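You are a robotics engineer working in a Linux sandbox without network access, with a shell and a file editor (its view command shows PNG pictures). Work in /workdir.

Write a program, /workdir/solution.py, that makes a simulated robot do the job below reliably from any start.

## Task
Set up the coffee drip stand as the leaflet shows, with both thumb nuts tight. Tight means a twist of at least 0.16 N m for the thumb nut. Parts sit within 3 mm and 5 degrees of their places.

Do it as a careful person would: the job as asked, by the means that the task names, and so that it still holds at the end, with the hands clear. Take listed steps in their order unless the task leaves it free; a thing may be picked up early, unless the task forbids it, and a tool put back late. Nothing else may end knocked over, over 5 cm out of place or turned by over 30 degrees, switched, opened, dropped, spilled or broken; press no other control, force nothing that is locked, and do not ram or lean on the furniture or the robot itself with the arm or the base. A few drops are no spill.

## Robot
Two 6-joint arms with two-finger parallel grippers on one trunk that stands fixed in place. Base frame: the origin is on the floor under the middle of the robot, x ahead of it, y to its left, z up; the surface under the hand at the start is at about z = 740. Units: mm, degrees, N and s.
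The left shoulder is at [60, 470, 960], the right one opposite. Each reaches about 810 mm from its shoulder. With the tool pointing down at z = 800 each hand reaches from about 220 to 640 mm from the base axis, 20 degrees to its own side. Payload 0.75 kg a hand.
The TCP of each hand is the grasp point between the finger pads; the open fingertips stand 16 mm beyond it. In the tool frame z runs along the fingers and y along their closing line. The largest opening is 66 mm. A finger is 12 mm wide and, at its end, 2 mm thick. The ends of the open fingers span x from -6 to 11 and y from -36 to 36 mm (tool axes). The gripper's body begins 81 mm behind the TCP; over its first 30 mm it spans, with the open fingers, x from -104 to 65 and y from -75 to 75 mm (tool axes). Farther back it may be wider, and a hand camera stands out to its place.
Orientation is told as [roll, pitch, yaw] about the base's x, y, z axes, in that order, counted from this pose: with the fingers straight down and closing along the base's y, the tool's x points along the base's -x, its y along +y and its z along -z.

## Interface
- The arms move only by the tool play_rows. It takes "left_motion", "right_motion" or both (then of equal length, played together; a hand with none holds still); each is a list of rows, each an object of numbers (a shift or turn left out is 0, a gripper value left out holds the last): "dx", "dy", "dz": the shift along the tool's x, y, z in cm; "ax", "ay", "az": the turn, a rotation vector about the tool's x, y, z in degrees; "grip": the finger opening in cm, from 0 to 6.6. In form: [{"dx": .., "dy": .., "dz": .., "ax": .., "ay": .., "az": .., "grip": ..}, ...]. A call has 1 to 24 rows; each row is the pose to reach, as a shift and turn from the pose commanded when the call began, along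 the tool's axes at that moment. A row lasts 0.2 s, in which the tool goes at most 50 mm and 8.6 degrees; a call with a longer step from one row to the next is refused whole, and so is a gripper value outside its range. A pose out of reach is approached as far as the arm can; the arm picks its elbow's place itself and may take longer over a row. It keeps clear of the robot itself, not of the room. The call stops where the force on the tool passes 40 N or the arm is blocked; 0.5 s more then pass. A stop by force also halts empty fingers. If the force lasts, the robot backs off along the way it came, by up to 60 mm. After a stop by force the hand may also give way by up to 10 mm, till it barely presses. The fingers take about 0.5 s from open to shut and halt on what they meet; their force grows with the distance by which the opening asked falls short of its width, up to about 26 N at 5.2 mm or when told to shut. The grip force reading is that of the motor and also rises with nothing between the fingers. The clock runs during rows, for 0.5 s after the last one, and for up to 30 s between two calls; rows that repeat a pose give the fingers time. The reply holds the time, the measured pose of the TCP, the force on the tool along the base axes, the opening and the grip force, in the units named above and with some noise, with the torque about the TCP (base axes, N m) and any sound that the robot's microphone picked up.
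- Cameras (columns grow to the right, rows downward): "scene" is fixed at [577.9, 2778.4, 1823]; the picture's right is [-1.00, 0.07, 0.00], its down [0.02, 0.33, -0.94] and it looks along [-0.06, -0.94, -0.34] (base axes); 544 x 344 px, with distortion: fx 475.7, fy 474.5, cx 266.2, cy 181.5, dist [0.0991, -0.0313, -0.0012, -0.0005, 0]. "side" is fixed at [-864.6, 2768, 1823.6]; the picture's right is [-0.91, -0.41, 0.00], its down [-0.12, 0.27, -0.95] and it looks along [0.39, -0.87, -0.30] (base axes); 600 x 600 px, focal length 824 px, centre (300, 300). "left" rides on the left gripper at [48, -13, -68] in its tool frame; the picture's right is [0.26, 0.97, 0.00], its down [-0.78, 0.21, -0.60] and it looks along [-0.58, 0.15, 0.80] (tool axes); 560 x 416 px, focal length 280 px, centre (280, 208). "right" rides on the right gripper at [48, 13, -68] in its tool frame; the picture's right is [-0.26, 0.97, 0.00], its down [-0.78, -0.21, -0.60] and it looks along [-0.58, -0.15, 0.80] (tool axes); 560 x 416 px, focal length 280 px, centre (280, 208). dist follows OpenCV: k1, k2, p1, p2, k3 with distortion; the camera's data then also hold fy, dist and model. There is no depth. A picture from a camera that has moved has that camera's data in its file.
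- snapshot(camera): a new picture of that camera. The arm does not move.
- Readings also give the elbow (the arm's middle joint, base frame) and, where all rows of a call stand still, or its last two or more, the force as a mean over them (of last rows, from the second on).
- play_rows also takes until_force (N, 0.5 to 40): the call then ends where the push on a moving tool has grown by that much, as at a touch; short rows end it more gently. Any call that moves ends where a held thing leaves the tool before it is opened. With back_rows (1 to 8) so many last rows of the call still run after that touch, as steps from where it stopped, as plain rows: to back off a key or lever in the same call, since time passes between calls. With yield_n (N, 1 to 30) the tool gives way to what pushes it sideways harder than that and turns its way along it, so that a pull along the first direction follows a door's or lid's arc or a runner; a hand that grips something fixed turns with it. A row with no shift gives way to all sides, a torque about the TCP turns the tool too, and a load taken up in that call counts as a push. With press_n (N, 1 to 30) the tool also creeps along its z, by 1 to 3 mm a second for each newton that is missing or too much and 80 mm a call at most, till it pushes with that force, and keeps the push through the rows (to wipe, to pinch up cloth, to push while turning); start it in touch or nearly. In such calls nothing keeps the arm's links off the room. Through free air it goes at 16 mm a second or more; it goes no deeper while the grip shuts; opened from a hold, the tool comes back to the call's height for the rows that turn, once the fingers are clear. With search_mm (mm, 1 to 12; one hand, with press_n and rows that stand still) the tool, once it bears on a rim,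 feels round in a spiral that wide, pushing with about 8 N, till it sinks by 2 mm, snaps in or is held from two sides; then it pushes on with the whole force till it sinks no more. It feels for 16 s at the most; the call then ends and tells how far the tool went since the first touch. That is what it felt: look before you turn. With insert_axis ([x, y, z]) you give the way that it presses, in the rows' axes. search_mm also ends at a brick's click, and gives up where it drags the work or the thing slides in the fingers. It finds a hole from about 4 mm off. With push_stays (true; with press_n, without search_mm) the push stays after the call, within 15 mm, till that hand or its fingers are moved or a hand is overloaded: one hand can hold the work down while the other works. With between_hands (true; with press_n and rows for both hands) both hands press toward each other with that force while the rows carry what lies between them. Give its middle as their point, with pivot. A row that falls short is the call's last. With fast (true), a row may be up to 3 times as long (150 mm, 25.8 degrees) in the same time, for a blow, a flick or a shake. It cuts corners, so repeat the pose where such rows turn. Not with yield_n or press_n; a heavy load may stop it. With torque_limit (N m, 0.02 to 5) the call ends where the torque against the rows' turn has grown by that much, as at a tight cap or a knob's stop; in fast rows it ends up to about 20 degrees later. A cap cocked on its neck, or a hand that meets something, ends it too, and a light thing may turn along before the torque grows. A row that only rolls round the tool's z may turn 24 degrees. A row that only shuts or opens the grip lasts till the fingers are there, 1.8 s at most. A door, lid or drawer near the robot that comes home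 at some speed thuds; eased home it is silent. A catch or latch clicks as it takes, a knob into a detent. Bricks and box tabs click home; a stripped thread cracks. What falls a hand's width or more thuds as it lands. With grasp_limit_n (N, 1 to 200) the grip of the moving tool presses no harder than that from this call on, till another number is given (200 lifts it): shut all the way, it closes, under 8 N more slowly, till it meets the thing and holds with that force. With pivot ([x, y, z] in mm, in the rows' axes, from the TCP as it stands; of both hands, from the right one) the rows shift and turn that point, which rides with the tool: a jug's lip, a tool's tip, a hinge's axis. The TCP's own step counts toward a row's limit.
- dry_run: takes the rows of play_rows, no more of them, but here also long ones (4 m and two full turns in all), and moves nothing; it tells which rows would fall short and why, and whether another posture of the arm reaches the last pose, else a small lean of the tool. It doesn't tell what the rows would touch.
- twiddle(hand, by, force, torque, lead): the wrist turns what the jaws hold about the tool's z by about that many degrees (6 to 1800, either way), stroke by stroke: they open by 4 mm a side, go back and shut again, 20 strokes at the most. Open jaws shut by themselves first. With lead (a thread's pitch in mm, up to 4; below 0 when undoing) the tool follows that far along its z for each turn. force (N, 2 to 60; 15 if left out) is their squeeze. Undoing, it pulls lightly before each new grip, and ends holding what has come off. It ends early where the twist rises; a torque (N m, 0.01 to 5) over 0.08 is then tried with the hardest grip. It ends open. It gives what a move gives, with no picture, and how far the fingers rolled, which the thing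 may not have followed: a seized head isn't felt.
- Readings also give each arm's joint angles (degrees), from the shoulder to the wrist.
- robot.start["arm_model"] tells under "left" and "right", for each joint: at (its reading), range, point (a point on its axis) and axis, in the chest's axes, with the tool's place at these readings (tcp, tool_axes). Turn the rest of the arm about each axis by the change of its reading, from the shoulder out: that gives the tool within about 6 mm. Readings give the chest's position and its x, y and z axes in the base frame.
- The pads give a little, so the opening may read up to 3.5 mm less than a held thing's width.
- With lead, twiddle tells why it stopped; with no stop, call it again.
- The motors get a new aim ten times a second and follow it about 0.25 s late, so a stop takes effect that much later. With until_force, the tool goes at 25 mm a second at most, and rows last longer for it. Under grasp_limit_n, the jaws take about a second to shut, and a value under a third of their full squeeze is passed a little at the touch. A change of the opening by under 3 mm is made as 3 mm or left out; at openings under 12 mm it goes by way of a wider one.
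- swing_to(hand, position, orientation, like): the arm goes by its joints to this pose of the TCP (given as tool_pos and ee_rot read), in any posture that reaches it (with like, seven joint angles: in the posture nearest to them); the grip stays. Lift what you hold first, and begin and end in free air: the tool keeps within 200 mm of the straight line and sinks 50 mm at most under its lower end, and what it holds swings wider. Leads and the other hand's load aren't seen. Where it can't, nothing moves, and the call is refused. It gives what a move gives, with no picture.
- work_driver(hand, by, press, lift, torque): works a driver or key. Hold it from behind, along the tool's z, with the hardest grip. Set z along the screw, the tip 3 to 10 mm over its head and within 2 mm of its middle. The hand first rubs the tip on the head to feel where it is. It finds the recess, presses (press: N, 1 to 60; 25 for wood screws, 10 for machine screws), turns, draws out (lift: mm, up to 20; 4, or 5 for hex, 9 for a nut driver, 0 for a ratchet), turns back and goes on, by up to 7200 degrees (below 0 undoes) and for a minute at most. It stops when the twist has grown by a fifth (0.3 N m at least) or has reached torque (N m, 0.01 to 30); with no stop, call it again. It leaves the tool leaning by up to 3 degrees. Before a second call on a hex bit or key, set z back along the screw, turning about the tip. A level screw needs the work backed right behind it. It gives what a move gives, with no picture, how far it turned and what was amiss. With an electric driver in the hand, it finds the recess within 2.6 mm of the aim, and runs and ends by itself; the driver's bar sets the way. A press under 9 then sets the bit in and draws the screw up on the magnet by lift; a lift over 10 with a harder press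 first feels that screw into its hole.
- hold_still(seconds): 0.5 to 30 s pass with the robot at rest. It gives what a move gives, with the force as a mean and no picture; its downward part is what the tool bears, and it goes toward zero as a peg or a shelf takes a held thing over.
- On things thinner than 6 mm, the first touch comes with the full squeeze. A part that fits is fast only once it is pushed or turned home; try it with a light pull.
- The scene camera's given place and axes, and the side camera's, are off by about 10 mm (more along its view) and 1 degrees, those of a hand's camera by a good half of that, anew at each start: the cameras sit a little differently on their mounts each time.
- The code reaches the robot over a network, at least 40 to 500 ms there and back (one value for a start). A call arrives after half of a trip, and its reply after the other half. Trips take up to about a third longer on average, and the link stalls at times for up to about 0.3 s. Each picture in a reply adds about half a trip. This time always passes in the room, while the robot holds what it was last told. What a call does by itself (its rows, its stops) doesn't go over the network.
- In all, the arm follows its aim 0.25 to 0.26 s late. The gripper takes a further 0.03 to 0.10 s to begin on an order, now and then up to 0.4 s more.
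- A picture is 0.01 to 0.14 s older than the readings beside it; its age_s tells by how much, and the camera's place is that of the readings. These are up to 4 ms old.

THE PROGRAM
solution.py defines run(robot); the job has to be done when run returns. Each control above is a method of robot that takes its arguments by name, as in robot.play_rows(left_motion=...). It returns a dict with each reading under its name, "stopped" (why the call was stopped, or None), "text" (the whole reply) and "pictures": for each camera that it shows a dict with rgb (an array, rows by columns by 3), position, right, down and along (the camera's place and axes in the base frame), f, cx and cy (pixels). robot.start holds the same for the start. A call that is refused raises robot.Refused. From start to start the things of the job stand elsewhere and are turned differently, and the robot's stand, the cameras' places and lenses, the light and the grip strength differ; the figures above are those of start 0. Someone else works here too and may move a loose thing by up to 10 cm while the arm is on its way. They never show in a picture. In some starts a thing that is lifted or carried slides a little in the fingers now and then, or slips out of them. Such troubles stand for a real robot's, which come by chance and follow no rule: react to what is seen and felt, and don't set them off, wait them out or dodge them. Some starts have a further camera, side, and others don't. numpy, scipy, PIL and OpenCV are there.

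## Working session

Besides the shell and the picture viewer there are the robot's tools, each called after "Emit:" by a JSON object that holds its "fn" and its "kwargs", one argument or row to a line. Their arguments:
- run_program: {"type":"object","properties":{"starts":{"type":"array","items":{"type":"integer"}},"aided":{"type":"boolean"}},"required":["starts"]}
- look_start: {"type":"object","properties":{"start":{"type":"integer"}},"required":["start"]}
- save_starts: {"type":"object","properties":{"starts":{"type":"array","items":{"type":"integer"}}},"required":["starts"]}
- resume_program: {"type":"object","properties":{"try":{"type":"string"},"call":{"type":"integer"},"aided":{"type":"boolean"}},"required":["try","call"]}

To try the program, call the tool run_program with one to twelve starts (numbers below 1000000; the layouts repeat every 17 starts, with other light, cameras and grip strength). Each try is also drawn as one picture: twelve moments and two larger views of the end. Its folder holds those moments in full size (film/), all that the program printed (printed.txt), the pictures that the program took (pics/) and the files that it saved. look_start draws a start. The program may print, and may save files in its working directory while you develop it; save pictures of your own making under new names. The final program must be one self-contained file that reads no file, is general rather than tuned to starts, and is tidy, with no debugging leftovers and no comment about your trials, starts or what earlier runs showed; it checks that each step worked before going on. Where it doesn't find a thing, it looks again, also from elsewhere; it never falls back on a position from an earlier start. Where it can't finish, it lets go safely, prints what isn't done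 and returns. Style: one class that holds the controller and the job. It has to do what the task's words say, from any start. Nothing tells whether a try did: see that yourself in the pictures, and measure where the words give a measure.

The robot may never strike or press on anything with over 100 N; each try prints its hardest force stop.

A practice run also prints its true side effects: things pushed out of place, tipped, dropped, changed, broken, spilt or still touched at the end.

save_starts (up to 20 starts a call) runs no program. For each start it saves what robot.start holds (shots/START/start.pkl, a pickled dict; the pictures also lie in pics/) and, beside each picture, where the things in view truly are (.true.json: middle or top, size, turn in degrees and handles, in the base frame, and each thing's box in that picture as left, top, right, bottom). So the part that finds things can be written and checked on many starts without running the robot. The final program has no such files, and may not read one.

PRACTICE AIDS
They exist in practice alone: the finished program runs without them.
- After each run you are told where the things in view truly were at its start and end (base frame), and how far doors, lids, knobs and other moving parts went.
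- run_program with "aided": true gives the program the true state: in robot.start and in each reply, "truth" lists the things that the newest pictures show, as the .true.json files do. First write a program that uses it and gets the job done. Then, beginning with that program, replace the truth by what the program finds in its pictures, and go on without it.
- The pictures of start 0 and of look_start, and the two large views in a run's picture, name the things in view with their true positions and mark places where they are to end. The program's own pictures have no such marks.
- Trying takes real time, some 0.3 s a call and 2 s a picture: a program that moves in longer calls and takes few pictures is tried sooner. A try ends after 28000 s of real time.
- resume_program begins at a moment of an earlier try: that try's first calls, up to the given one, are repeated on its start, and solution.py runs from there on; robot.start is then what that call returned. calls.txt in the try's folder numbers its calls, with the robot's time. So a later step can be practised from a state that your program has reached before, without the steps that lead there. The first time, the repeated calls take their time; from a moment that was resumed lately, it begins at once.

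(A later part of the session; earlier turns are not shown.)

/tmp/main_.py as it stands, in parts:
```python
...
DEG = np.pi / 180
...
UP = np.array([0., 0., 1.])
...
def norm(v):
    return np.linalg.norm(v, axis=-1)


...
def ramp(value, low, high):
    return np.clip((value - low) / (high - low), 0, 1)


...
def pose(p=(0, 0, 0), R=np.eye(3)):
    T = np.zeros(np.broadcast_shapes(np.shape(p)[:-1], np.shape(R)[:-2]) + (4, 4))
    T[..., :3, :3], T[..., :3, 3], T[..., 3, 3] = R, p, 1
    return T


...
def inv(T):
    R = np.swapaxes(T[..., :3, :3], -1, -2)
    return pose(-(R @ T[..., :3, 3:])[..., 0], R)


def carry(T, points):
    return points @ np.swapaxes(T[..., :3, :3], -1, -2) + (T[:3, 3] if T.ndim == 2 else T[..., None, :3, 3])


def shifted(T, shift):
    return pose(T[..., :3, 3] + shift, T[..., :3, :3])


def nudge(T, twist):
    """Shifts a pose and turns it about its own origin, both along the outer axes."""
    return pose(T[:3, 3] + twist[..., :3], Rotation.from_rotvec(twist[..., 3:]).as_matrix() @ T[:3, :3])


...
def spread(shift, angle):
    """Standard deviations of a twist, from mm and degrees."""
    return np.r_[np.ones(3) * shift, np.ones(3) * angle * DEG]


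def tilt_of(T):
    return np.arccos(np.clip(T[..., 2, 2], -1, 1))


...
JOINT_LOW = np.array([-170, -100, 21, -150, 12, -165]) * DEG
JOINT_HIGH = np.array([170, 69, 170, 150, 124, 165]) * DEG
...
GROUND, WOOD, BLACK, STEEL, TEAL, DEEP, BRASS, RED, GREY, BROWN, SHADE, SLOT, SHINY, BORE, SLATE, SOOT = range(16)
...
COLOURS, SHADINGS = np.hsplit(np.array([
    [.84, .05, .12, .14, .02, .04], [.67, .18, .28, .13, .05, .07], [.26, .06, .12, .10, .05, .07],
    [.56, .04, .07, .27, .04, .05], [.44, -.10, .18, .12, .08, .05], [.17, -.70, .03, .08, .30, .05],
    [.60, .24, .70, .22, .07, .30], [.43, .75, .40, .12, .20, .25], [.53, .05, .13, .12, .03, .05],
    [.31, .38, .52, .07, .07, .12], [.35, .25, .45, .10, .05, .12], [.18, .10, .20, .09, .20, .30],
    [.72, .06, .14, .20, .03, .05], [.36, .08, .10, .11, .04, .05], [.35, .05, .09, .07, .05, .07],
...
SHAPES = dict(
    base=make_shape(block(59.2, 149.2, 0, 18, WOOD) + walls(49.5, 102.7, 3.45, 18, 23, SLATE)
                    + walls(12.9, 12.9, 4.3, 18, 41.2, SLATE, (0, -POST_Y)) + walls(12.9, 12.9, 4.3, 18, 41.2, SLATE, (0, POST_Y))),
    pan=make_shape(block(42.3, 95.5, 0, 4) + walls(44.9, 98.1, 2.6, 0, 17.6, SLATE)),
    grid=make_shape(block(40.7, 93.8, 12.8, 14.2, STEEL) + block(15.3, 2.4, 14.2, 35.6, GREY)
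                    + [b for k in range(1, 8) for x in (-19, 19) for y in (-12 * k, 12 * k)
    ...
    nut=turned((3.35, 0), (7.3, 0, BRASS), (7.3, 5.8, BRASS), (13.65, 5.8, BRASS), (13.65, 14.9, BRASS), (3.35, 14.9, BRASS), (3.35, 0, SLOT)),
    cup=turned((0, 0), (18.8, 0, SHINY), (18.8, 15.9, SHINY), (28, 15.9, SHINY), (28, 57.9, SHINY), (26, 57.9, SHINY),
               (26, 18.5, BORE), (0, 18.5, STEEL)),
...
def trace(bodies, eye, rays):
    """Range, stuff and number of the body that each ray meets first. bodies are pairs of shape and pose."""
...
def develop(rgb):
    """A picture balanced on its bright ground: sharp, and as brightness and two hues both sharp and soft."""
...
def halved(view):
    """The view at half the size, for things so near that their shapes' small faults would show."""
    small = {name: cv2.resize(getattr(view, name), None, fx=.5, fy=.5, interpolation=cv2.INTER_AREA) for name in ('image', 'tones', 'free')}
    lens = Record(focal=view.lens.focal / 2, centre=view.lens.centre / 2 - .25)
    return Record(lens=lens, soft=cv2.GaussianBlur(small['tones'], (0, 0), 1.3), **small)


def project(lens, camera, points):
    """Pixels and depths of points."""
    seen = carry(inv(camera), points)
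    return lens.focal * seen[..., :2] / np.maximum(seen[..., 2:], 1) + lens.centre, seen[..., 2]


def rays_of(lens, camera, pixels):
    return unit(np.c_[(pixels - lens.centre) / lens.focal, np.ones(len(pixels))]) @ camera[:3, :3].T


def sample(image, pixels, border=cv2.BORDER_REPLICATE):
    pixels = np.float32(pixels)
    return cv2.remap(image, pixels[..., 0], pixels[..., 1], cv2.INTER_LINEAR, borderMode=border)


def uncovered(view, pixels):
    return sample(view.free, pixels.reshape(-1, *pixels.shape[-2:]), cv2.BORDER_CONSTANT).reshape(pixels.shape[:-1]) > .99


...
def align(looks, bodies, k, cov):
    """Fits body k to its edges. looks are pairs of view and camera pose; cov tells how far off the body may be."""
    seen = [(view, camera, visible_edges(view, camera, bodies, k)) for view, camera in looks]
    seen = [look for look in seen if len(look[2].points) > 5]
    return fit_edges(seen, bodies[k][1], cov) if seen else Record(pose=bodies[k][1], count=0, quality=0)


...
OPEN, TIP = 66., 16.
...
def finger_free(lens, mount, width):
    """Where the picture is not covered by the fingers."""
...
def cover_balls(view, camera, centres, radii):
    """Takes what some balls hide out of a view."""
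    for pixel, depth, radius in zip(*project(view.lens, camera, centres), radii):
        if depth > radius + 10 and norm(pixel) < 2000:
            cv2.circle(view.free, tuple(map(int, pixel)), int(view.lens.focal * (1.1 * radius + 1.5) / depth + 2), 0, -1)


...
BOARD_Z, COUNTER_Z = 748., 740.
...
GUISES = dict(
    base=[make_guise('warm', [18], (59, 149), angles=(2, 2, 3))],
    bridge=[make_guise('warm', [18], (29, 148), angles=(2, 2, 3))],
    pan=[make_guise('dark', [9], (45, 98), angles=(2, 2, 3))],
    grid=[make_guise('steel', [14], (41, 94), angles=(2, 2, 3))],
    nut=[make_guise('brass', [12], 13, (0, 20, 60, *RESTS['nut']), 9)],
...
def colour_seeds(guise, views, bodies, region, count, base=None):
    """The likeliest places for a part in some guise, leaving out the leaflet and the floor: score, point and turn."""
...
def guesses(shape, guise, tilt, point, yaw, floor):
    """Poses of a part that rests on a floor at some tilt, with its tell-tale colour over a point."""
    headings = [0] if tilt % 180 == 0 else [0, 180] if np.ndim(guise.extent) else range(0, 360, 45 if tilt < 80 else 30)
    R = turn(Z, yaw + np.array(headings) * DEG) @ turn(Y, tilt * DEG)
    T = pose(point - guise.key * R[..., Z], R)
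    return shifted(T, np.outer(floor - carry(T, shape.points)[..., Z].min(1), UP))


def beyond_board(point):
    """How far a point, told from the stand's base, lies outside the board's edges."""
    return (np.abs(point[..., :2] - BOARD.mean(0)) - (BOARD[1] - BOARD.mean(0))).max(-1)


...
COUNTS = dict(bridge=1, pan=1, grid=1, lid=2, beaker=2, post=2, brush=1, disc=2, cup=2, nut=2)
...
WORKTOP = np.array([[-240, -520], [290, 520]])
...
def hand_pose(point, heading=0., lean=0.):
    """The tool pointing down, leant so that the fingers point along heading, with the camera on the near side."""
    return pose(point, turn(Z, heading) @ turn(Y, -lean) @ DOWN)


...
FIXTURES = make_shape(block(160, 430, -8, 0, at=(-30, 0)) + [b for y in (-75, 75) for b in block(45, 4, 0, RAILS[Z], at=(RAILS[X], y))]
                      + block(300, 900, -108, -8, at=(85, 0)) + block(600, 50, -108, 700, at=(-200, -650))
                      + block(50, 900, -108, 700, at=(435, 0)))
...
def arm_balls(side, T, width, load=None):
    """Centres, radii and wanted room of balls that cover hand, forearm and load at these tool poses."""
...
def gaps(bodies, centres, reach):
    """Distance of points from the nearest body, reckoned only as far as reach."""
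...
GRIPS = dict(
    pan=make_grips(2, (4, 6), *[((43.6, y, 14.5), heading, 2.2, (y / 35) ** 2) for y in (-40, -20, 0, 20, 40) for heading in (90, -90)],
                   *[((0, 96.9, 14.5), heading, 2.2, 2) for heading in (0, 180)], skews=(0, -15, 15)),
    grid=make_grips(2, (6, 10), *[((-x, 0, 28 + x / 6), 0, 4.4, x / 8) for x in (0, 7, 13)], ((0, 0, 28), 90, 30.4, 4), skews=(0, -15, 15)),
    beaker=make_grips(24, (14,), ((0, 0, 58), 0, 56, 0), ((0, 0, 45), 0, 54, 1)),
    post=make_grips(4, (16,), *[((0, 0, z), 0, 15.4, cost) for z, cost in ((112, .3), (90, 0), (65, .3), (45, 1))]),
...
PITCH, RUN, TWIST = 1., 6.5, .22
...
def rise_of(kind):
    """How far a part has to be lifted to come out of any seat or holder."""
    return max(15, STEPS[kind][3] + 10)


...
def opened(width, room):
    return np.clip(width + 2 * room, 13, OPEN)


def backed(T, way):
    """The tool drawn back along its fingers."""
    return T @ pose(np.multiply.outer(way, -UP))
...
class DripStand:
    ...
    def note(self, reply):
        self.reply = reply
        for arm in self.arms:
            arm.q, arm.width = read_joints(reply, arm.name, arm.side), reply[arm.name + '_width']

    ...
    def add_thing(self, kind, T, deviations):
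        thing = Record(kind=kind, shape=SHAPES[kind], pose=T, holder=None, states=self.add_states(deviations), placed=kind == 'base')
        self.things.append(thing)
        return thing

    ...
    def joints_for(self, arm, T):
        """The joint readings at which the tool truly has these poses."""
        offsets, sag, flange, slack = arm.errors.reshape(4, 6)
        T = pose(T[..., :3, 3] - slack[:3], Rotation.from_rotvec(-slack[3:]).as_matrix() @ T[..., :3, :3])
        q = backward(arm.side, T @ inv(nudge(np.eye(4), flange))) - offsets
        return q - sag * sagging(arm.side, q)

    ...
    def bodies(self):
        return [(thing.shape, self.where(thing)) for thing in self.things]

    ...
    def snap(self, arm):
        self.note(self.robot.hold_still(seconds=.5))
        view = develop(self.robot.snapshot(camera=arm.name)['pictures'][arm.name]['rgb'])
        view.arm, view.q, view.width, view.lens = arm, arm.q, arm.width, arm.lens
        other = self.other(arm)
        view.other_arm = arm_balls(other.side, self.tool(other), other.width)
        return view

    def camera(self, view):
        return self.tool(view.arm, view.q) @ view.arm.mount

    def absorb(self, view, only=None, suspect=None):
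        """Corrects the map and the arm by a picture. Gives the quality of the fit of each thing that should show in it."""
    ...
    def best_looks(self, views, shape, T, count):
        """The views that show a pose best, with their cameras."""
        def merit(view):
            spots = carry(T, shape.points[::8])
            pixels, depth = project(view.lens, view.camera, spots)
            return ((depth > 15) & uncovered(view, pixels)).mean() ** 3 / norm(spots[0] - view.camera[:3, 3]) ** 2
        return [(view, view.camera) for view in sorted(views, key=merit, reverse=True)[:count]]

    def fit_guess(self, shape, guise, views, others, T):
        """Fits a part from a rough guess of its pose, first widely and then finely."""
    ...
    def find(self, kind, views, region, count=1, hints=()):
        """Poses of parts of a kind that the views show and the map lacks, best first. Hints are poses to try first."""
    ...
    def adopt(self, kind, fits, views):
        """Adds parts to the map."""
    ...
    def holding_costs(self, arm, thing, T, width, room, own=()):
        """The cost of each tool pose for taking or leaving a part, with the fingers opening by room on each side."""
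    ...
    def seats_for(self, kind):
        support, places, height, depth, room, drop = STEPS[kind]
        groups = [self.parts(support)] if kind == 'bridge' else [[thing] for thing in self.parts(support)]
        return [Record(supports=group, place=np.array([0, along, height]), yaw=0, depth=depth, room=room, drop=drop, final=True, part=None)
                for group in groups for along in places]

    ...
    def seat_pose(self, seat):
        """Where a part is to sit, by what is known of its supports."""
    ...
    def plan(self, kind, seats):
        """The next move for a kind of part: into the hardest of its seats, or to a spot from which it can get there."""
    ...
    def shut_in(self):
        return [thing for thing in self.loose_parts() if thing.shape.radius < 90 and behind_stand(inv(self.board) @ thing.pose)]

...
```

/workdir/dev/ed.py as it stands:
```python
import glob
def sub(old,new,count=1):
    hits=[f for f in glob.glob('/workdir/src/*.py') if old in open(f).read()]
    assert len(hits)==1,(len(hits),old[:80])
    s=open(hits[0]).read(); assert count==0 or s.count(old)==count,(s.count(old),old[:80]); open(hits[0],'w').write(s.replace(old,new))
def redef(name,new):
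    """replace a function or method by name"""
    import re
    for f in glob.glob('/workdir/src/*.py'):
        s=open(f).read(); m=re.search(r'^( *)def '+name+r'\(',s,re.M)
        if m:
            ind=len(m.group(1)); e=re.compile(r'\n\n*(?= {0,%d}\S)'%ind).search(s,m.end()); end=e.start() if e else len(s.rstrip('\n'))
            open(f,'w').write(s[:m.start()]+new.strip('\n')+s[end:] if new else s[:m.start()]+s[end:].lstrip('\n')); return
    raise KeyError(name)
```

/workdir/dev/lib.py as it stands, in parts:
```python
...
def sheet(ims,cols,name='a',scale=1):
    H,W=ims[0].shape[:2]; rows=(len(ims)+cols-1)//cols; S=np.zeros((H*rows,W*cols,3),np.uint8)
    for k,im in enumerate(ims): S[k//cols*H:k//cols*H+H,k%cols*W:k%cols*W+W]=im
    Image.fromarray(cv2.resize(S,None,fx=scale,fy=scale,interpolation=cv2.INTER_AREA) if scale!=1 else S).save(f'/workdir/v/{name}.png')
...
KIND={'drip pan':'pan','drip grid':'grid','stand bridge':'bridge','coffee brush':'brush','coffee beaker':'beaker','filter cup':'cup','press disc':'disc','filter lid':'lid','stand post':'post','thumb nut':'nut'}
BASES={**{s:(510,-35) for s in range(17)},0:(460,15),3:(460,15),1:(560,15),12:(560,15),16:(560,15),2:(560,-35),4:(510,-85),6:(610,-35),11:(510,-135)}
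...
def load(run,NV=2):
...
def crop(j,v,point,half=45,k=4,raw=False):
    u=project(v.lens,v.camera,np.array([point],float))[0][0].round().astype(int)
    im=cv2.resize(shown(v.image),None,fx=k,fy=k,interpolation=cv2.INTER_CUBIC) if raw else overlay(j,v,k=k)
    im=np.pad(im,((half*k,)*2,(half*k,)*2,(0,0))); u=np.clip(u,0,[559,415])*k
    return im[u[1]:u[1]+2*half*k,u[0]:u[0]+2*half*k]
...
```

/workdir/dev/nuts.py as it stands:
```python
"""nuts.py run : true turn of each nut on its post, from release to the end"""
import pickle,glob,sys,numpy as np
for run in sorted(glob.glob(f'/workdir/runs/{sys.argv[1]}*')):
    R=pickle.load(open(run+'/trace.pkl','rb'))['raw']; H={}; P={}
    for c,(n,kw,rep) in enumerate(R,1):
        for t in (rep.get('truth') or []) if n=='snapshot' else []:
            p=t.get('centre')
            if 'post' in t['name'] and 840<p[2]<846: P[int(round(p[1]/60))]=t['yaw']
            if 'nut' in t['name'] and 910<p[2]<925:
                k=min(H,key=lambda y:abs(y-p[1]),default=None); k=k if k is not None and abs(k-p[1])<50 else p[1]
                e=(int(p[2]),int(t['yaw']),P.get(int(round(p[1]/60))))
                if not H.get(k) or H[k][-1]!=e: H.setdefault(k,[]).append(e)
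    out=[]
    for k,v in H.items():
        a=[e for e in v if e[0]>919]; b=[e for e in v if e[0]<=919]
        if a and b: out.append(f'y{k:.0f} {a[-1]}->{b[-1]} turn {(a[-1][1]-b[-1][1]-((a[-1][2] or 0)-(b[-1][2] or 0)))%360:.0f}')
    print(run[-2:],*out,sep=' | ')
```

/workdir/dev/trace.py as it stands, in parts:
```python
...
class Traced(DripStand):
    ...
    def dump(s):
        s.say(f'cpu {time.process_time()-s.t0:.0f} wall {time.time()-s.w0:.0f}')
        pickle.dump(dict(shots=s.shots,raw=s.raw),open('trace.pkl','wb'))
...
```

```bash
cd /workdir && cat >> dev/lib.py <<'E'
def restored(run,name):
    run=glob.glob(f'/workdir/runs/{run}*')[0]; d=pickle.load(open(f'{run}/before_{name}.pkl','rb'))
    L=pickle.load(open(f'/workdir/runs/008_start17/log.pkl','rb'))
    class R: start=L[0][2]
    s=DripStand(R); s.things=[Record(**t,shape=SHAPES[t['kind']]) for t in d['things']]; s.cov=d['cov']; s.base=s.things[0]; s.board=d['board']
    for a,b in zip(s.arms,d['arms']): vars(a).update(b)
    return s
def why(j,arm,t,T,w,room,own=None):
    """what limits a tool pose"""
    qs=[j.joints_for(arm,at) for at in (T,shifted(T,rise_of(t.kind)*UP),backed(T,50))]
    bad=[f'q{k}={q[k]/DEG:.0f}@{n}' for n,q in enumerate(qs) for k in range(6) if not JOINT_LOW[k]<q[k]<JOINT_HIGH[k]]
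    hit=(9,)
    for way in(0,12,25,50):
        c,r,wa=arm_balls(arm.side,backed(T,way)[None],opened(np.array(w),room)[None])
        for nm,b in [('fix',(FIXTURES,j.board))]+[(x.kind,(x.shape,x.pose)) for x in j.things if x is not t]+([('own',(t.shape,own))] if own is not None else []):
            g=(gaps([b],c,r+wa+5)-r)[0]; k=(g/wa).argmin(); hit=min(hit,((g/wa)[k],nm,k,g[k]))
    return f'{hit[1]}#{hit[2]}:{hit[3]:.1f} q={np.int32(qs[0]/DEG)} '+' '.join(bad)
E
python3 - <<'E'
exec(open('/workdir/dev/lib.py').read())
for r,d in (('019_start61',[1.4,2,-.9,1.4,.2,-.7]),('019_start51',[1.6,2.1,-.4,2.8,-.2,0]),('019_start52',[-3.2,-3.7,-.1,-.1,-1,-.1])):
    j=restored(r,'pan'); seats=j.seats_for('pan'); p=j.plan('pan',seats); t=p.thing; print(r,p.cost,p.arm.name,p.seat.final)
    for dd in (np.zeros(6),np.array(d)):
        H=nudge(inv(p.held),dd*spread(1,1))
        for sp in GRIPS['pan'].spins: 
            T=j.seat_pose(seats[0])@sp@inv(H); print('  ',j.holding_costs(p.arm,t,T[None],2.2,3.5),why(j,p.arm,t,T,2.2,3.5))
j=restored('019_start63','pan'); t=j.shut_in()[0]; G=GRIPS['nut']; print(t.pose[:3,3])
for l in np.arange(15,80,7.5):
  for h in (-60,-45,-30,-15):
    T=hand_pose(t.pose[:3,3]+[0,0,11],h*DEG,l*DEG)@pose([-.5,0,4-TIP]); print(l,h,j.holding_costs(j.arms[0],t,T[None],27.6,7),why(j,j.arms[0],t,T,27.6,7,t.pose))
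E
```

```text
019_start61 1.048165847559487 left True
   [0.73] base#6:1.9 q=[ 47  64  38  14  61 -49] 
   [inf] base#6:1.9 q=[ 50  77  11 -17 107 137] q1=78@0 q2=11@0 q1=77@1 q2=11@1 q1=74@2 q2=11@2
   [inf] base#62:25.0 q=[ 47  62  41  13  58 -50] 
   [inf] base#62:25.0 q=[ 50  77  11 -16 108 136] q1=78@0 q2=11@0 q1=77@1 q2=11@1 q1=75@2 q2=11@2
019_start51 0.03649475349045066 left True
   [inf] base#62:25.0 q=[ 47  76  11  -5  99 135] q1=76@0 q2=12@0 q1=75@1 q2=12@1 q1=72@2 q2=12@2
   [0.] base#62:25.0 q=[ 49  54  55   5  66 -42] 
   [inf] base#62:25.0 q=[ 46  76  11  -3 101 135] q1=77@0 q2=12@0 q1=75@1 q2=12@1 q1=72@2 q2=12@2
   [5.66] base#62:25.0 q=[ 51  52  58   2  62 -40] 
019_start52 1.227618646746563 left True
   [0.91] base#6:1.9 q=[ 39  64  36  19  64 -55] 
   [inf] base#6:1.9 q=[ 44  77  10 -15 106 133] q1=78@0 q2=11@0 q1=77@1 q2=11@1 q1=74@2 q2=11@2
   [6.64] base#6:0.1 q=[ 39  66  33  18  67 -54] 
   [inf] base#6:0.1 q=[ 44  77  10 -15 105 133] q1=78@0 q2=11@0 q1=77@1 q2=11@1 q1=74@2 q2=11@2
[652.22  88.19 747.93]
15.0 -60 [inf] base#24:0.7 q=[ 31  78  11   4  78 -31] q1=79@0 q2=11@0 q1=77@1 q2=11@1 q1=75@2 q2=11@2
15.0 -45 [inf] base#24:2.3 q=[ 32  78  11   0  76 -14] q1=79@0 q2=11@0 q1=77@1 q2=11@1 q1=75@2 q2=11@2
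15.0 -30 [inf] base#62:25.0 q=[33 78 11 -4 76  2] q1=79@0 q2=11@0 q1=77@1 q2=11@1 q1=75@2 q2=11@2
15.0 -15 [inf] base#62:25.0 q=[34 78 11 -8 77 18] q1=79@0 q2=11@0 q1=77@1 q2=11@1 q1=75@2 q2=11@2
22.5 -60 [inf] base#24:-0.8 q=[ 30  79  11   8  71 -33] q1=80@0 q2=11@0 q1=78@1 q2=11@1 q1=75@2 q2=11@2
22.5 -45 [inf] base#24:0.7 q=[ 31  79  11   2  68 -15] q1=80@0 q2=11@0 q1=78@1 q2=11@1 q1=75@2 q2=11@2
22.5 -30 [inf] base#24:4.1 q=[33 79 11 -4 68  2] q1=80@0 q2=11@0 q1=78@1 q2=11@1 q1=75@2 q2=11@2
22.5 -15 [inf] base#62:25.0 q=[ 35  79  11 -11  69  20] q1=80@0 q2=11@0 q1=78@1 q2=11@1 q1=75@2 q2=11@2
30.0 -60 [inf] base#24:-2.3 q=[ 28  80  11  14  64 -37] q1=81@0 q2=11@0 q1=79@1 q2=11@1
30.0 -45 [inf] base#24:-0.7 q=[ 31  74  24   5  53 -18] q1=74@0 q1=72@1
30.0 -30 [inf] base#30:3.3 q=[33 72 28 -5 50  3] q1=73@0 q1=71@1
30.0 -15 [inf] base#47:9.0 q=[ 36  79  14 -15  59  23] q1=79@0 q2=15@0 q1=77@1 q2=16@1
37.5 -60 [inf] base#24:-3.1 q=[ 27  70  34  24  46 -48] q1=71@0
37.5 -45 [inf] base#24:-1.5 q=[ 30  65  44  12  35 -26] 
37.5 -30 [inf] base#47:-3.4 q=[34 64 46 -7 32  5] 
37.5 -15 [inf] base#47:-3.3 q=[ 37  67  41 -25  39  34] 
45.0 -60 [inf] base#24:-3.4 q=[ 26  66  46  40  36 -64] 
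45.0 -45 [inf] base#46:-16.5 q=[ 30  62  55  27  22 -41] 
45.0 -30 [inf] base#46:-16.5 q=[ 34  61  57 -13  17  11] 
45.0 -15 [inf] base#47:-16.5 q=[ 38  63  52 -41  27  50] 
52.5 -60 [inf] base#18:-2.8 q=[ 25  65  53  61  31 -85] 
52.5 -45 [inf] base#46:-20.0 q=[ 29  61  62  66  14 -79] 
52.5 -30 [inf] base#46:-23.2 q=[ 34  60  64 -52   5  50] q4=6@0 q4=7@1 q4=6@2
52.5 -15 [inf] base#47:-23.6 q=[ 38  62  59 -71  21  80] 
60.0 -60 [inf] base#30:-7.4 q=[  24   65   58   84   31 -107] 
60.0 -45 [inf] base#6:-2.6 q=[  29   61   67  116   17 -129] 
60.0 -30 [inf] base#46:-22.9 q=[  34   60   69 -161   11  160] q3=-162@0 q4=12@0 q3=-159@1 q4=11@1 q3=-169@2 q5=167@2
60.0 -15 [inf] base#47:-22.4 q=[  39   63   64 -105   22  114] 
67.5 -60 [inf] base#12:-4.7 q=[  23   67   60  102   35 -125] 
67.5 -45 [inf] beaker#60:-36.8 q=[  28   63   69  138   25 -151] 
67.5 -30 [inf] base#46:-30.8 q=[  34   62   71 -171   23  170] q3=-172@0 q5=170@0 q3=-171@1 q5=170@1 q3=-174@2 q5=173@2
67.5 -15 [inf] base#46:-30.8 q=[  40   64   66 -127   29  136] 
75.0 -60 [inf] base#18:-7.9 q=[  23   70   60  115   42 -137] q1=70@0
75.0 -45 [inf] base#12:-6.9 q=[  28   66   70  147   35 -160] q3=150@2 q5=-165@2
75.0 -30 [inf] base#12:-6.3 q=[  34   65   72 -174   33  173] q3=-175@0 q5=173@0 q3=-175@1 q5=173@1 q3=-176@2 q5=175@2
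75.0 -15 [inf] base#18:-7.9 q=[  40   67   67 -138   37  147] 
```

```bash
cd /workdir && cp -r src src_ctx6
cat dev/t3.py; cat >> dev/lib.py <<'E'
def recorded(run):
    """raw calls of a traced run, with the pictures' files"""
    run=glob.glob(f'/workdir/runs/{run}*')[0]; D=pickle.load(open(run+'/trace.pkl','rb')); RAW=D['raw']; C=[k+1 for k,r in enumerate(RAW) if r[0]=='snapshot']
    return RAW,dict(zip(C[::-1],sorted(glob.glob(run+'/pics/*.png'),key=lambda f:-int(os.path.basename(f).split('_')[0])))),{s['call']:s for s in D['shots']}
def shot_view(f,s):
    v=develop(np.array(Image.open(f).convert('RGB'))); v.lens=Record(focal=s['lens'][0],centre=s['lens'][1],size=(416,560)); v.camera=s['camera']; v.free=finger_free(v.lens,s['mount'],s['width'])
    if s.get('other') is not None: cover_balls(v,v.camera,*s['other'][:2])
    v.call=s['call']; return v
def survey_of(run):
    """replays the survey of a traced run up to the finding"""
    RAW,PIC,S=recorded(run); d=pickle.load(open(glob.glob(f'/workdir/runs/{run}*')[0]+'/before_pan.pkl','rb'))
    L=pickle.load(open(f'/workdir/runs/008_start17/log.pkl','rb'))
    class R: start=L[0][2]
    j=DripStand(R); views=[]; truth={}
    for a,b in zip(j.arms,d['arms']): a.mount=b['mount']
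    j.base=j.add_thing('base',pose([*d['board'][:2,3],BOARD_Z]),spread([12,12,.3],[.02,.02,1.5]))
    for c,(n,kw,rep) in enumerate(RAW[:48],1):
        if n=='snapshot' and c in S and len(S[c]['things'])==1:
            arm=j.arms[kw['camera']=='right']; arm.lens=Record(focal=S[c]['lens'][0],centre=S[c]['lens'][1],size=(416,560))
            R.snapshot=lambda camera:dict(pictures={camera:dict(rgb=np.array(Image.open(PIC[c]).convert('RGB')))}); R.hold_still=lambda seconds:j.reply
            v=j.snap(arm); v.call=c; views.append(v); j.absorb(v)
            for t in rep.get('truth') or []: truth[t['name'],tuple(t['centre'])]=dict(t,kind=KIND.get(t['name']))
        elif 'left_tool_pos' in rep: j.note(rep)
    j.board=j.base.pose
    return j,views,[t for t in truth.values() if t['kind']]
E
cat > dev/qual.py <<'E'
"""qual.py kind 'variant expr' ... : mean fit quality of shape variants over the recorded looks"""
exec(open('/workdir/dev/lib.py').read())
kind=sys.argv[1]; V=[SHAPES[kind]]+[eval(a) for a in sys.argv[2:]]; out=[]
for run in ('019_start51','019_start52','019_start53','019_start60','019_start61','019_start62','019_start67'):
    RAW,PIC,S=recorded(run); C=[c for c,s in S.items() if any(t[0]==kind and t[2] is not None for t in s['things'])]
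    near=[c for c in C if min(norm(t[1][:3,3]-S[c]['camera'][:3,3]) for t in S[c]['things'] if t[0]==kind and t[2] is not None)<230]
    for c in near[::max(1,len(near)//14)]:
        v=shot_view(PIC[c],S[c]); sm=halved(v)
        for k,t in enumerate(S[c]['things']):
            if t[0]==kind and t[2] is not None:
                d=norm(carry(t[1],V[0].middle)-v.camera[:3,3]); row=[d,t[1][2,3]]
                for sh in V:
                    B=[(sh if u[0]==kind else SHAPES[u[0]],u[1]) for u in S[c]['things']]
                    f=align([(sm if d<125 else v,v.camera)],B,k,np.diag(spread(.7,.7)**2)); row.append(f.quality)
                out.append(row)
out=np.array(out)
for lo,hi in((0,125),(125,200),(200,999)):
  for nm,m2 in(('low',out[:,1]<850),('high',out[:,1]>=850)):
    m=(out[:,0]>=lo)&(out[:,0]<hi)&m2
    if m.any(): print(lo,nm,m.sum(),'mean',out[m,2:].mean(0),'p10',np.percentile(out[m,2:],10,axis=0))
E
time python3 dev/qual.py cup "turned((0,0),(18.8,0,SHINY),(18.8,15.9,SHINY),(28,15.9,SHINY),(28,57.9,SHINY),(26,57.9,STEEL),(26,18.5,BORE),(0,18.5,STEEL))" "turned((0,0),(18.8,0,SHINY),(18.8,15.9,SHINY),(28,15.9,SHINY),(28,57.9,SHINY),(26,57.9,BORE),(26,18.5,BORE),(0,18.5,STEEL))" "turned((0,0),(18.8,0,SHINY),(18.8,15.9,SHINY),(28,15.9,SHINY),(28,57.9,SHINY),(26,57.9,BORE),(26,18.5,BORE),(0,18.5,BORE))" "turned((0,0),(18.8,0,SHINY),(18.8,15.9,SHINY),(28,15.9,SHINY),(28,57.9,SHINY),(27.2,57.9,SHINY),(26,57.9,BORE),(26,18.5,BORE),(0,18.5,STEEL))"
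```

```text
exec(open('/workdir/dev/lib.py').read())
def centre(t): return carry(t.pose,UP*t.shape.high[2]/2)
for s in [int(a) for a in sys.argv[1:]] or (21,22,23,28,29,31,33,17):
    j,V=load(f'008_start{s}'); t0=time.time()
    for v in V: j.absorb(v)
    f=j.find('base',V[:1],np.array([[330,-330],[760,280]]))
    b=j.base=j.add_thing('base',pose([*f[0].pose[:2,3],748],turn(Z,0)),spread([12,12,.1],[.02,.02,1.5])); out=[f'base q{f[0].quality:.2f}']
    for v in V: j.absorb(v)
    j.board=b.pose
    for kind,n in COUNTS.items():
        t1=time.time(); F=j.find(kind,V,b.pose[:2,3]+WORKTOP,n)
        for t,f in zip(j.adopt(kind,F,V),F): t.q=f.quality
        if len(F)<n: out.append(f'MISSING {kind}')
    W=pose([*BASES[s%17],748])@inv(b.pose); L=layout(s)
    for t in j.things[1:]:
        if t.kind not in COUNTS: continue
        c=carry(W,centre(t)); g=min((l for l in L if l['kind']==t.kind),key=lambda l:norm(l['centre']-c)); e=c-g['centre']; dt=tilt_of(t.pose)/DEG-g['tilt']
        out.append(f"{t.kind[:3]}:{t.q:.2f}"+(f"[{e.round(1)} t{tilt_of(t.pose)/DEG:.0f}/{g['tilt']}]" if norm(e)>2.5 or abs(dt)>4 else ''))
    print(s,f'{time.time()-t0:.0f}s',*out)
0 low 18 mean [0.57 0.6  0.58 0.6  0.55] p10 [0.36 0.42 0.44 0.48 0.4 ]
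0 high 7 mean [0.55 0.53 0.41 0.43 0.47] p10 [0.43 0.43 0.36 0.36 0.42]
125 low 17 mean [0.48 0.6  0.61 0.63 0.5 ] p10 [0.29 0.5  0.39 0.36 0.4 ]
125 high 91 mean [0.47 0.46 0.42 0.43 0.4 ] p10 [0.21 0.22 0.22 0.22 0.24]
200 low 7 mean [0.53 0.61 0.66 0.67 0.6 ] p10 [0.37 0.52 0.52 0.52 0.48]
200 high 52 mean [0.49 0.46 0.45 0.45 0.47] p10 [0.25 0.25 0.23 0.23 0.26]
real	0m16.909s
user	0m16.942s
sys	0m0.259s
```

```bash
cd /workdir && python3 - <<'E'
exec(open('dev/ed.py').read())
sub("(28, 57.9, SHINY), (26, 57.9, SHINY),","(28, 57.9, SHINY), (26, 57.9, STEEL),")
E
python3 - <<'E'
exec(open('/workdir/dev/lib.py').read())
ims=[]
for run in ('019_start51','019_start53','019_start60','019_start67'):
    RAW,PIC,S=recorded(run)
    L=[(t[2],c,t[1]) for c,s in S.items() for t in s['things'] if t[0]=='cup' and t[2] is not None and t[1][2,3]>850 and 125<norm(t[1][:3,3]-s['camera'][:3,3])<230]
    L.sort(key=lambda e:e[0])
    for q,c,T in L[:12:4]:
        v=shot_view(PIC[c],S[c]); B=[(SHAPES[t[0]],t[1]) for t in S[c]['things']]
        im=crop(Record(things=B,bodies=lambda:B),v,T[:3,3]+[0,0,35],half=75,k=2).copy(); cv2.putText(im,f'{run[-2:]} {c} {q:.2f}',(4,14),0,.5,(255,0,0),2); ims.append(im)
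sheet(ims,4)
E
```

```text
(no output)
```

View /workdir/v/a.png

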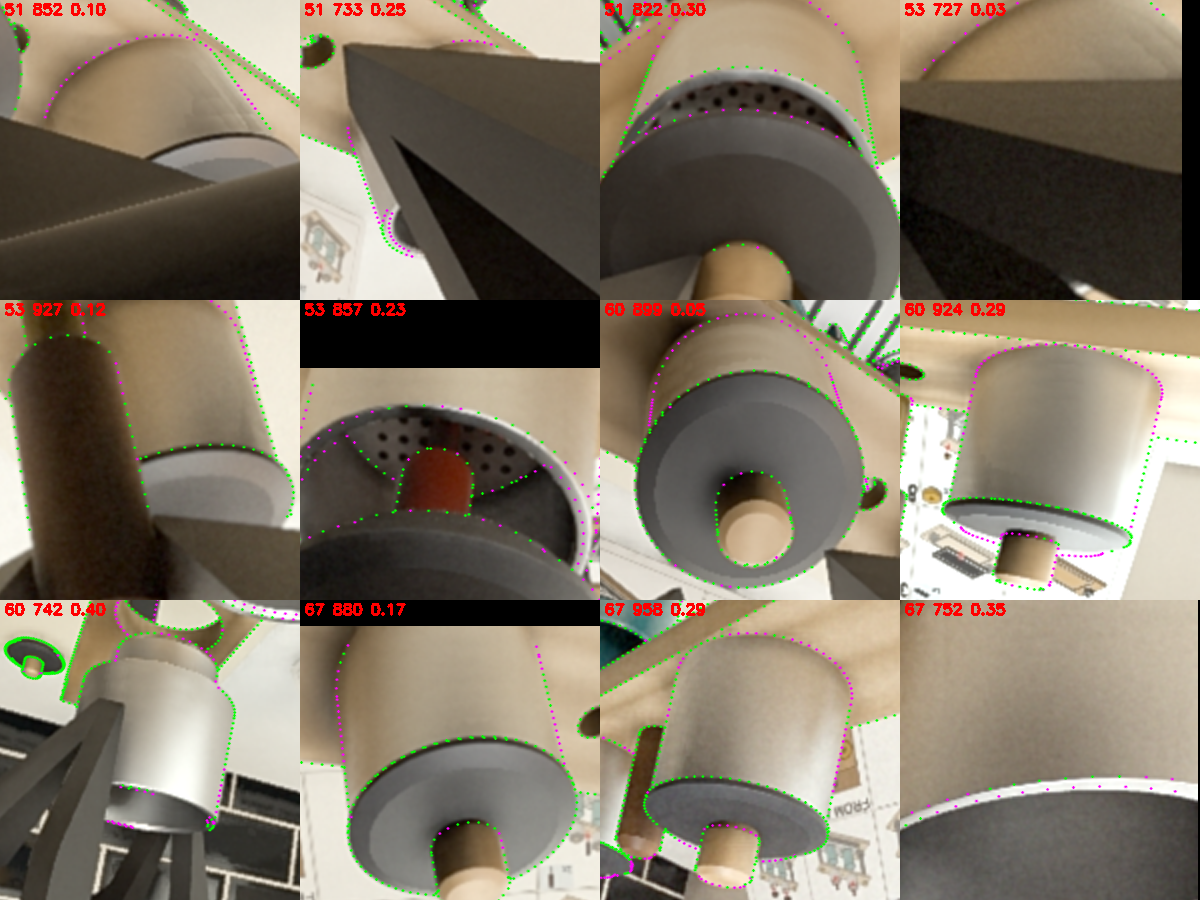

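```bash
cd /workdir && cat > dev/cols.py <<'E'
exec(open('/workdir/dev/lib.py').read())
NAMES='GROUND WOOD BLACK STEEL TEAL DEEP BRASS RED GREY BROWN SHADE SLOT SHINY BORE SLATE SOOT'.split(); D={}
for run in [f'019_start{s}' for s in (51,52,53,55,57,59,60,61,63,67)]:
    j,V,truth=survey_of(run); k=restored(run,'pan'); W=j.base.pose@inv(k.base.pose); B=[(s,W@T) for s,T in k.bodies()]
    for v in V[::2]:
        px=np.indices((187,139)).T.reshape(-1,2)*3.; px=px[uncovered(v,px)]; rays=rays_of(v.lens,v.camera,px); eye=v.camera[:3,3]
        far,st,who=trace(B,eye,rays); col=sample(v.tones,px[None])[0]
        P=eye+rays*((748-eye[2])/np.minimum(rays[:,2],-1e-3))[:,None]; ok=(who>=0)|(beyond_board(P-j.board[:3,3])<10)
        for s in np.unique(st):
          for w in np.unique(who[st==s]):
            m=(st==s)&ok&(who==w); D.setdefault((NAMES[s],k.things[w].kind if w>=0 else ''),[]).append(col[m][:2000])
for key in sorted(D):
    a=np.concatenate(D[key]); s=NAMES.index(key[0]); lo,md,hi=np.percentile(a,[16,50,84],axis=0)
    print(f'{key[0]:7s}{key[1]:7s}{len(a):7d}',md,(hi-lo)/2,'| model',COLOURS[s],SHADINGS[s])
E
time python3 dev/cols.py
```

```text
BLACK  lid       7517 [0.32 0.05 0.08] [0.13 0.04 0.05] | model [0.26 0.06 0.12] [0.1  0.05 0.07]
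BORE   cup       3806 [0.31 0.08 0.11] [0.13 0.03 0.04] | model [0.36 0.08 0.1 ] [0.11 0.04 0.05]
BRASS  brush       21 [0.45 0.11 0.24] [0.06 0.06 0.16] | model [0.6  0.24 0.7 ] [0.22 0.07 0.3 ]
BRASS  nut       2389 [0.62 0.22 0.65] [0.21 0.1  0.47] | model [0.6  0.24 0.7 ] [0.22 0.07 0.3 ]
BROWN  brush      166 [0.31 0.35 0.44] [0.11 0.13 0.16] | model [0.31 0.38 0.52] [0.07 0.07 0.12]
DEEP   beaker    7921 [ 0.16 -0.75  0.02] [0.09 0.24 0.03] | model [ 0.17 -0.7   0.03] [0.08 0.3  0.05]
GREY   grid       775 [0.47 0.06 0.1 ] [0.21 0.03 0.03] | model [0.53 0.05 0.13] [0.12 0.03 0.05]
GREY   holder    1806 [0.54 0.05 0.12] [0.16 0.03 0.06] | model [0.53 0.05 0.13] [0.12 0.03 0.05]
GREY   stand      211 [0.55 0.03 0.09] [0.1  0.02 0.04] | model [0.53 0.05 0.13] [0.12 0.03 0.05]
GROUND         136209 [0.83 0.05 0.12] [0.12 0.02 0.04] | model [0.84 0.05 0.12] [0.14 0.02 0.04]
RED    disc       648 [0.42 0.78 0.35] [0.13 0.25 0.21] | model [0.43 0.75 0.4 ] [0.12 0.2  0.25]
SHADE  base      5620 [0.41 0.24 0.42] [0.14 0.06 0.11] | model [0.35 0.25 0.45] [0.1  0.05 0.12]
SHADE  bridge    1951 [0.47 0.19 0.33] [0.15 0.05 0.09] | model [0.35 0.25 0.45] [0.1  0.05 0.12]
SHINY  cup       5454 [0.59 0.08 0.19] [0.09 0.02 0.03] | model [0.72 0.06 0.14] [0.2  0.03 0.05]
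SHINY  grid      1984 [0.42 0.04 0.08] [0.23 0.03 0.03] | model [0.72 0.06 0.14] [0.2  0.03 0.05]
SLATE  base      6474 [0.35 0.12 0.17] [0.14 0.06 0.1 ] | model [0.35 0.05 0.09] [0.07 0.05 0.07]
SLATE  pan      26159 [0.34 0.05 0.09] [0.09 0.02 0.03] | model [0.35 0.05 0.09] [0.07 0.05 0.07]
SLATE  post       950 [0.35 0.08 0.11] [0.19 0.04 0.05] | model [0.35 0.05 0.09] [0.07 0.05 0.07]
SLOT   bridge     221 [0.27 0.24 0.37] [0.24 0.09 0.16] | model [0.18 0.1  0.2 ] [0.09 0.2  0.3 ]
SLOT   grid      3834 [0.28 0.05 0.09] [0.14 0.03 0.04] | model [0.18 0.1  0.2 ] [0.09 0.2  0.3 ]
SLOT   nut         98 [0.27 0.35 0.99] [0.27 0.15 0.42] | model [0.18 0.1  0.2 ] [0.09 0.2  0.3 ]
SOOT   base      5809 [0.19 0.2  0.28] [0.14 0.07 0.12] | model [0.18 0.12 0.21] [0.09 0.07 0.14]
SOOT   pan       6714 [0.18 0.1  0.17] [0.15 0.06 0.08] | model [0.18 0.12 0.21] [0.09 0.07 0.14]
SOOT   post      6789 [0.2 0.1 0.2] [0.11 0.04 0.07] | model [0.18 0.12 0.21] [0.09 0.07 0.14]
STEEL  cup       2897 [0.61 0.03 0.05] [0.28 0.04 0.05] | model [0.56 0.04 0.07] [0.27 0.04 0.05]
STEEL  disc      3781 [0.4  0.05 0.07] [0.31 0.04 0.05] | model [0.56 0.04 0.07] [0.27 0.04 0.05]
STEEL  grid     16298 [0.42 0.05 0.08] [0.21 0.03 0.03] | model [0.56 0.04 0.07] [0.27 0.04 0.05]
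STEEL  post       865 [0.67 0.04 0.08] [0.28 0.04 0.04] | model [0.56 0.04 0.07] [0.27 0.04 0.05]
TEAL   beaker    9996 [ 0.47 -0.06  0.18] [0.13 0.1  0.07] | model [ 0.44 -0.1   0.18] [0.12 0.08 0.05]
WOOD   base     69421 [0.67 0.18 0.28] [0.1  0.04 0.06] | model [0.67 0.18 0.28] [0.13 0.05 0.07]
WOOD   bridge   26122 [0.72 0.15 0.24] [0.08 0.04 0.07] | model [0.67 0.18 0.28] [0.13 0.05 0.07]
WOOD   lid       1264 [0.55 0.2  0.31] [0.22 0.05 0.11] | model [0.67 0.18 0.28] [0.13 0.05 0.07]
real	0m9.158s
user	0m9.081s
sys	0m0.539s
```

```bash
cd /workdir && cat > dev/t11.py <<'E'
"""region evidence of all candidate fits in the recorded surveys"""
exec(open('/workdir/dev/lib.py').read())
def colour_odds(view,bodies,middle,radius):
    centre,depth=project(view.lens,view.camera,middle)
    pixels=centre+view.lens.focal*radius/max(depth,radius)*(np.indices((49,49)).T.reshape(-1,2)/24-1)
    pixels=pixels[uncovered(view,pixels)]
    if not len(pixels): return None
    rays=rays_of(view.lens,view.camera,pixels); far,stuff,_=trace(bodies,view.camera[:3,3],rays)
    miss=(((sample(view.tones,pixels[None])[0][:,None]-COLOURS)/SHADINGS)**2).sum(-1)
    likely=-3.5*np.log(1+miss/4)-np.log(SHADINGS.prod(1))
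    return Record(eye=view.camera[:3,3],rays=rays,far=far,odds=np.tanh((likely-likely[np.arange(len(rays)),stuff,None])/3),area=(radius/24)**2)
def backing(P,shape,T):
    tot=cov=0
    for p in P:
        far,stuff,_=trace([(shape,T)],p.eye,p.rays); hit=np.flatnonzero(far<p.far); tot+=p.odds[hit,stuff[hit]].sum()*p.area; cov+=len(hit)*p.area
    return tot/len(P),cov/len(P)
out=[]
for run in sys.argv[1:]:
    j,V,truth=survey_of(run); W=pose([*BASES[int(run.split('start')[1])%17],748])@inv(j.base.pose); t0=time.time()
    for kind,n in COUNTS.items():
        shape=SHAPES[kind]; known=j.bodies(); rows=[]
        for guise in GUISES[kind]:
            for score,point,yaw in colour_seeds(guise,V,known,j.board[:2,3]+WORKTOP,n+1,j.board[:2,3]):
                if score<.1: continue
                for tilt in guise.tilts:
                    G=guesses(shape,guise,tilt,point,yaw,BOARD_Z-8*ramp(beyond_board(carry(inv(j.board),point)),0,30))
                    looks=j.best_looks(V,shape,G[0],3); P=[p for p in (colour_odds(v,known,carry(G[0],shape.middle),1.25*shape.radius+12) for v,_ in looks) if p]
                    if not P: continue
                    e=[backing(P,shape,T)[0] for T in G]
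                    for k in np.argsort(e)[::-1][:2]:
                        f=j.fit_guess(shape,guise,V,known,G[k]); c=carry(W@f.pose,UP*shape.high[2]/2)
                        g=min((l for l in truth if l['kind']==kind),key=lambda l:norm(l['centre']-c))
                        if f.quality>.25: out.append((run[-2:],kind,tuple(g['centre']),f.quality,*backing(P,shape,f.pose),e[k],norm(c-g['centre']),abs(tilt_of(f.pose)/DEG-g['tilt']),tilt,g['tilt']))
        j.adopt(kind,j.find(kind,V,j.board[:2,3]+WORKTOP,n),V)
    print(run,time.time()-t0,flush=True)
pickle.dump(out,open(f'/tmp/t11_{sys.argv[1]}.pkl','wb'))
E
(python3 dev/t11.py 019_start62 019_start66 019_start55 019_start51 > /tmp/o1 2>&1 &  python3 dev/t11.py 019_start63 019_start57 019_start61 019_start67 > /tmp/o2 2>&1; wait); cat /tmp/o1 /tmp/o2
```

```text
019_start62 87.75819683074951
019_start66 60.55277061462402
019_start55 65.37096834182739
019_start51 53.26905012130737
019_start63 66.80391716957092
019_start57 66.36566138267517
019_start61 66.87607312202454
019_start67 46.138500690460205
```

```bash
cd /workdir && python3 - <<'E'
import pickle,glob,numpy as np
R=[r for f in glob.glob('/tmp/t11_*.pkl') for r in pickle.load(open(f,'rb'))]
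np.set_printoptions(precision=2,suppress=True,linewidth=220)
for kind in dict.fromkeys(r[1] for r in R):
    K=[r for r in R if r[1]==kind]; good=lambda r:r[7]<6 and r[8]<12
    parts={}
    for r in K: parts.setdefault((r[0],r[2]),[]).append(r)
    B=[max([r for r in v if good(r)],key=lambda r:r[3],default=None) for v in parts.values()]
    print('==',kind,len(parts),'no good fit:',[k for k,b in zip(parts,B) if b is None])
    B=np.array([(b[3],b[4],b[4]/max(b[5],1)) for b in B if b]); print('  good q',np.sort(B[:,0])[[0,1,len(B)//2]],'total',np.sort(B[:,1])[[0,1,len(B)//2,-1]].round(),'share',np.sort(B[:,2])[[0,1,len(B)//2]])
    bad=sorted([r for r in K if not good(r)],key=lambda r:-r[3])
    for r in bad[:5]:
        b=max([x for x in parts[r[0],r[2]] if good(x)],key=lambda r:r[3],default=None)
        print(f'   bad {r[0]} q{r[3]:.2f} tot{r[4]:.0f} sh{r[4]/max(r[5],1):.2f} err{r[7]:.0f} dt{r[8]:.0f} from{r[9]} true{r[10]}', f'| good q{b[3]:.2f} tot{b[4]:.0f} sh{b[4]/max(b[5],1):.2f}' if b else '')
E
```

```text
== bridge 8 no good fit: []
  good q [0.57 0.57 0.66] total [ 6561.  8851. 10201. 12853.] share [0.74 0.78 0.81]
   bad 57 q0.28 tot8062 sh0.55 err37 dt1 from0 true0 | good q0.69 tot12853 sh0.81
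== pan 8 no good fit: []
  good q [0.87 0.88 0.95] total [12185. 12199. 13557. 14849.] share [0.7  0.72 0.8 ]
   bad 63 q0.37 tot941 sh0.06 err652 dt3 from0 true0 | good q0.91 tot12199 sh0.77
   bad 66 q0.34 tot363 sh0.02 err709 dt1 from0 true0 | good q0.88 tot14849 sh0.83
   bad 61 q0.33 tot-1655 sh-0.09 err698 dt4 from0 true0 | good q0.98 tot14360 sh0.80
   bad 55 q0.31 tot6779 sh0.38 err46 dt1 from0 true0 | good q0.87 tot13557 sh0.81
   bad 51 q0.26 tot4419 sh0.24 err52 dt1 from0 true0 | good q0.95 tot13109 sh0.78
== grid 8 no good fit: []
  good q [0.73 0.74 0.77] total [3401. 4727. 6237. 7301.] share [0.27 0.35 0.45]
== lid 16 no good fit: []
  good q [0.62 0.63 0.82] total [1450. 1489. 1836. 2300.] share [0.61 0.67 0.76]
   bad 51 q0.91 tot1308 sh0.64 err13 dt178 from180 true0 | good q0.83 tot1450 sh0.70
   bad 51 q0.91 tot1272 sh0.64 err13 dt178 from139.9 true0 | good q0.83 tot1450 sh0.70
   bad 61 q0.90 tot1935 sh0.83 err12 dt180 from139.9 true0 | good q0.86 tot1975 sh0.85
   bad 61 q0.90 tot1956 sh0.83 err12 dt180 from180 true0 | good q0.86 tot1975 sh0.85
   bad 55 q0.89 tot1422 sh0.77 err13 dt179 from180 true0 | good q0.86 tot1489 sh0.80
== beaker 16 no good fit: []
  good q [0.59 0.6  0.68] total [2363. 2723. 3378. 4161.] share [0.76 0.8  0.84]
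   bad 63 q0.41 tot2874 sh0.75 err6 dt173 from180 true0 | good q0.68 tot3148 sh0.84
   bad 62 q0.40 tot3507 sh0.77 err3 dt171 from180 true0 | good q0.63 tot3924 sh0.86
   bad 66 q0.40 tot3158 sh0.74 err5 dt173 from180 true0 | good q0.69 tot3561 sh0.82
   bad 55 q0.38 tot2291 sh0.77 err15 dt155 from180 true0 | good q0.70 tot3503 sh0.86
   bad 51 q0.36 tot3737 sh0.80 err8 dt176 from180 true0 | good q0.73 tot3897 sh0.81
== post 16 no good fit: []
  good q [0.57 0.57 0.63] total [ 625.  703.  936. 1024.] share [0.37 0.39 0.55]
   bad 61 q0.66 tot229 sh0.78 err599 dt5 from0 true0 | good q0.63 tot1019 sh0.64
   bad 62 q0.36 tot584 sh0.90 err435 dt90 from90 true0 | good q0.63 tot703 sh0.37
   bad 62 q0.28 tot600 sh0.86 err453 dt90 from90 true0 | good q0.63 tot703 sh0.37
== brush 8 no good fit: []
  good q [0.57 0.61 0.68] total [497. 520. 731. 779.] share [0.62 0.64 0.76]
   bad 67 q0.38 tot181 sh0.48 err728 dt1 from0 true0 | good q0.66 tot497 sh0.62
   bad 63 q0.34 tot108 sh0.16 err668 dt2 from0 true0 | good q0.64 tot520 sh0.65
   bad 63 q0.30 tot-117 sh-0.10 err698 dt94 from90 true0 | good q0.64 tot520 sh0.65
   bad 55 q0.30 tot155 sh0.13 err50 dt93 from90 true0 | good q0.69 tot779 sh0.79
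   bad 67 q0.30 tot168 sh0.32 err721 dt127 from90 true0 | good q0.66 tot497 sh0.62
== disc 16 no good fit: []
  good q [0.67 0.68 0.77] total [ 600.  654. 1050. 1193.] share [0.52 0.56 0.65]
   bad 51 q0.55 tot729 sh0.65 err10 dt86 from115.8 true15 | good q0.69 tot727 sh0.67
   bad 51 q0.53 tot735 sh0.65 err11 dt86 from115.8 true15 | good q0.69 tot727 sh0.67
   bad 57 q0.43 tot588 sh0.59 err7 dt9 from17 true15 | good q0.67 tot600 sh0.67
   bad 62 q0.42 tot433 sh0.44 err4 dt150 from180 true20 | good q0.69 tot910 sh0.67
   bad 55 q0.38 tot684 sh0.49 err16 dt99 from115.8 true0 | good q0.82 tot1172 sh0.61
== cup 16 no good fit: []
  good q [0.49 0.53 0.6 ] total [1675. 1719. 2040. 2359.] share [0.5  0.5  0.54]
   bad 63 q0.44 tot1713 sh0.45 err4 dt174 from180 true0 | good q0.60 tot2233 sh0.60
   bad 63 q0.43 tot1735 sh0.44 err6 dt86 from90 true0 | good q0.60 tot2233 sh0.60
   bad 62 q0.42 tot1032 sh0.28 err5 dt178 from180 true0 | good q0.53 tot2018 sh0.54
   bad 55 q0.42 tot1458 sh0.39 err4 dt175 from180 true0 | good q0.63 tot2038 sh0.53
   bad 66 q0.41 tot1423 sh0.39 err4 dt175 from180 true0 | good q0.55 tot2215 sh0.59
== nut 16 no good fit: []
  good q [0.47 0.51 0.8 ] total [191. 373. 637. 731.] share [0.74 0.79 0.93]
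   bad 66 q0.68 tot684 sh0.94 err2 dt16 from20 true0 | good q0.82 tot707 sh0.95
   bad 51 q0.68 tot631 sh0.93 err1 dt21 from20 true0 | good q0.80 tot637 sh0.98
   bad 67 q0.67 tot720 sh0.95 err1 dt12 from20 true0 | good q0.85 tot731 sh0.98
   bad 51 q0.66 tot620 sh0.95 err2 dt18 from20 true0 | good q0.80 tot637 sh0.98
   bad 57 q0.65 tot687 sh0.91 err6 dt169 from180 true0 | good q0.82 tot697 sh0.91
```

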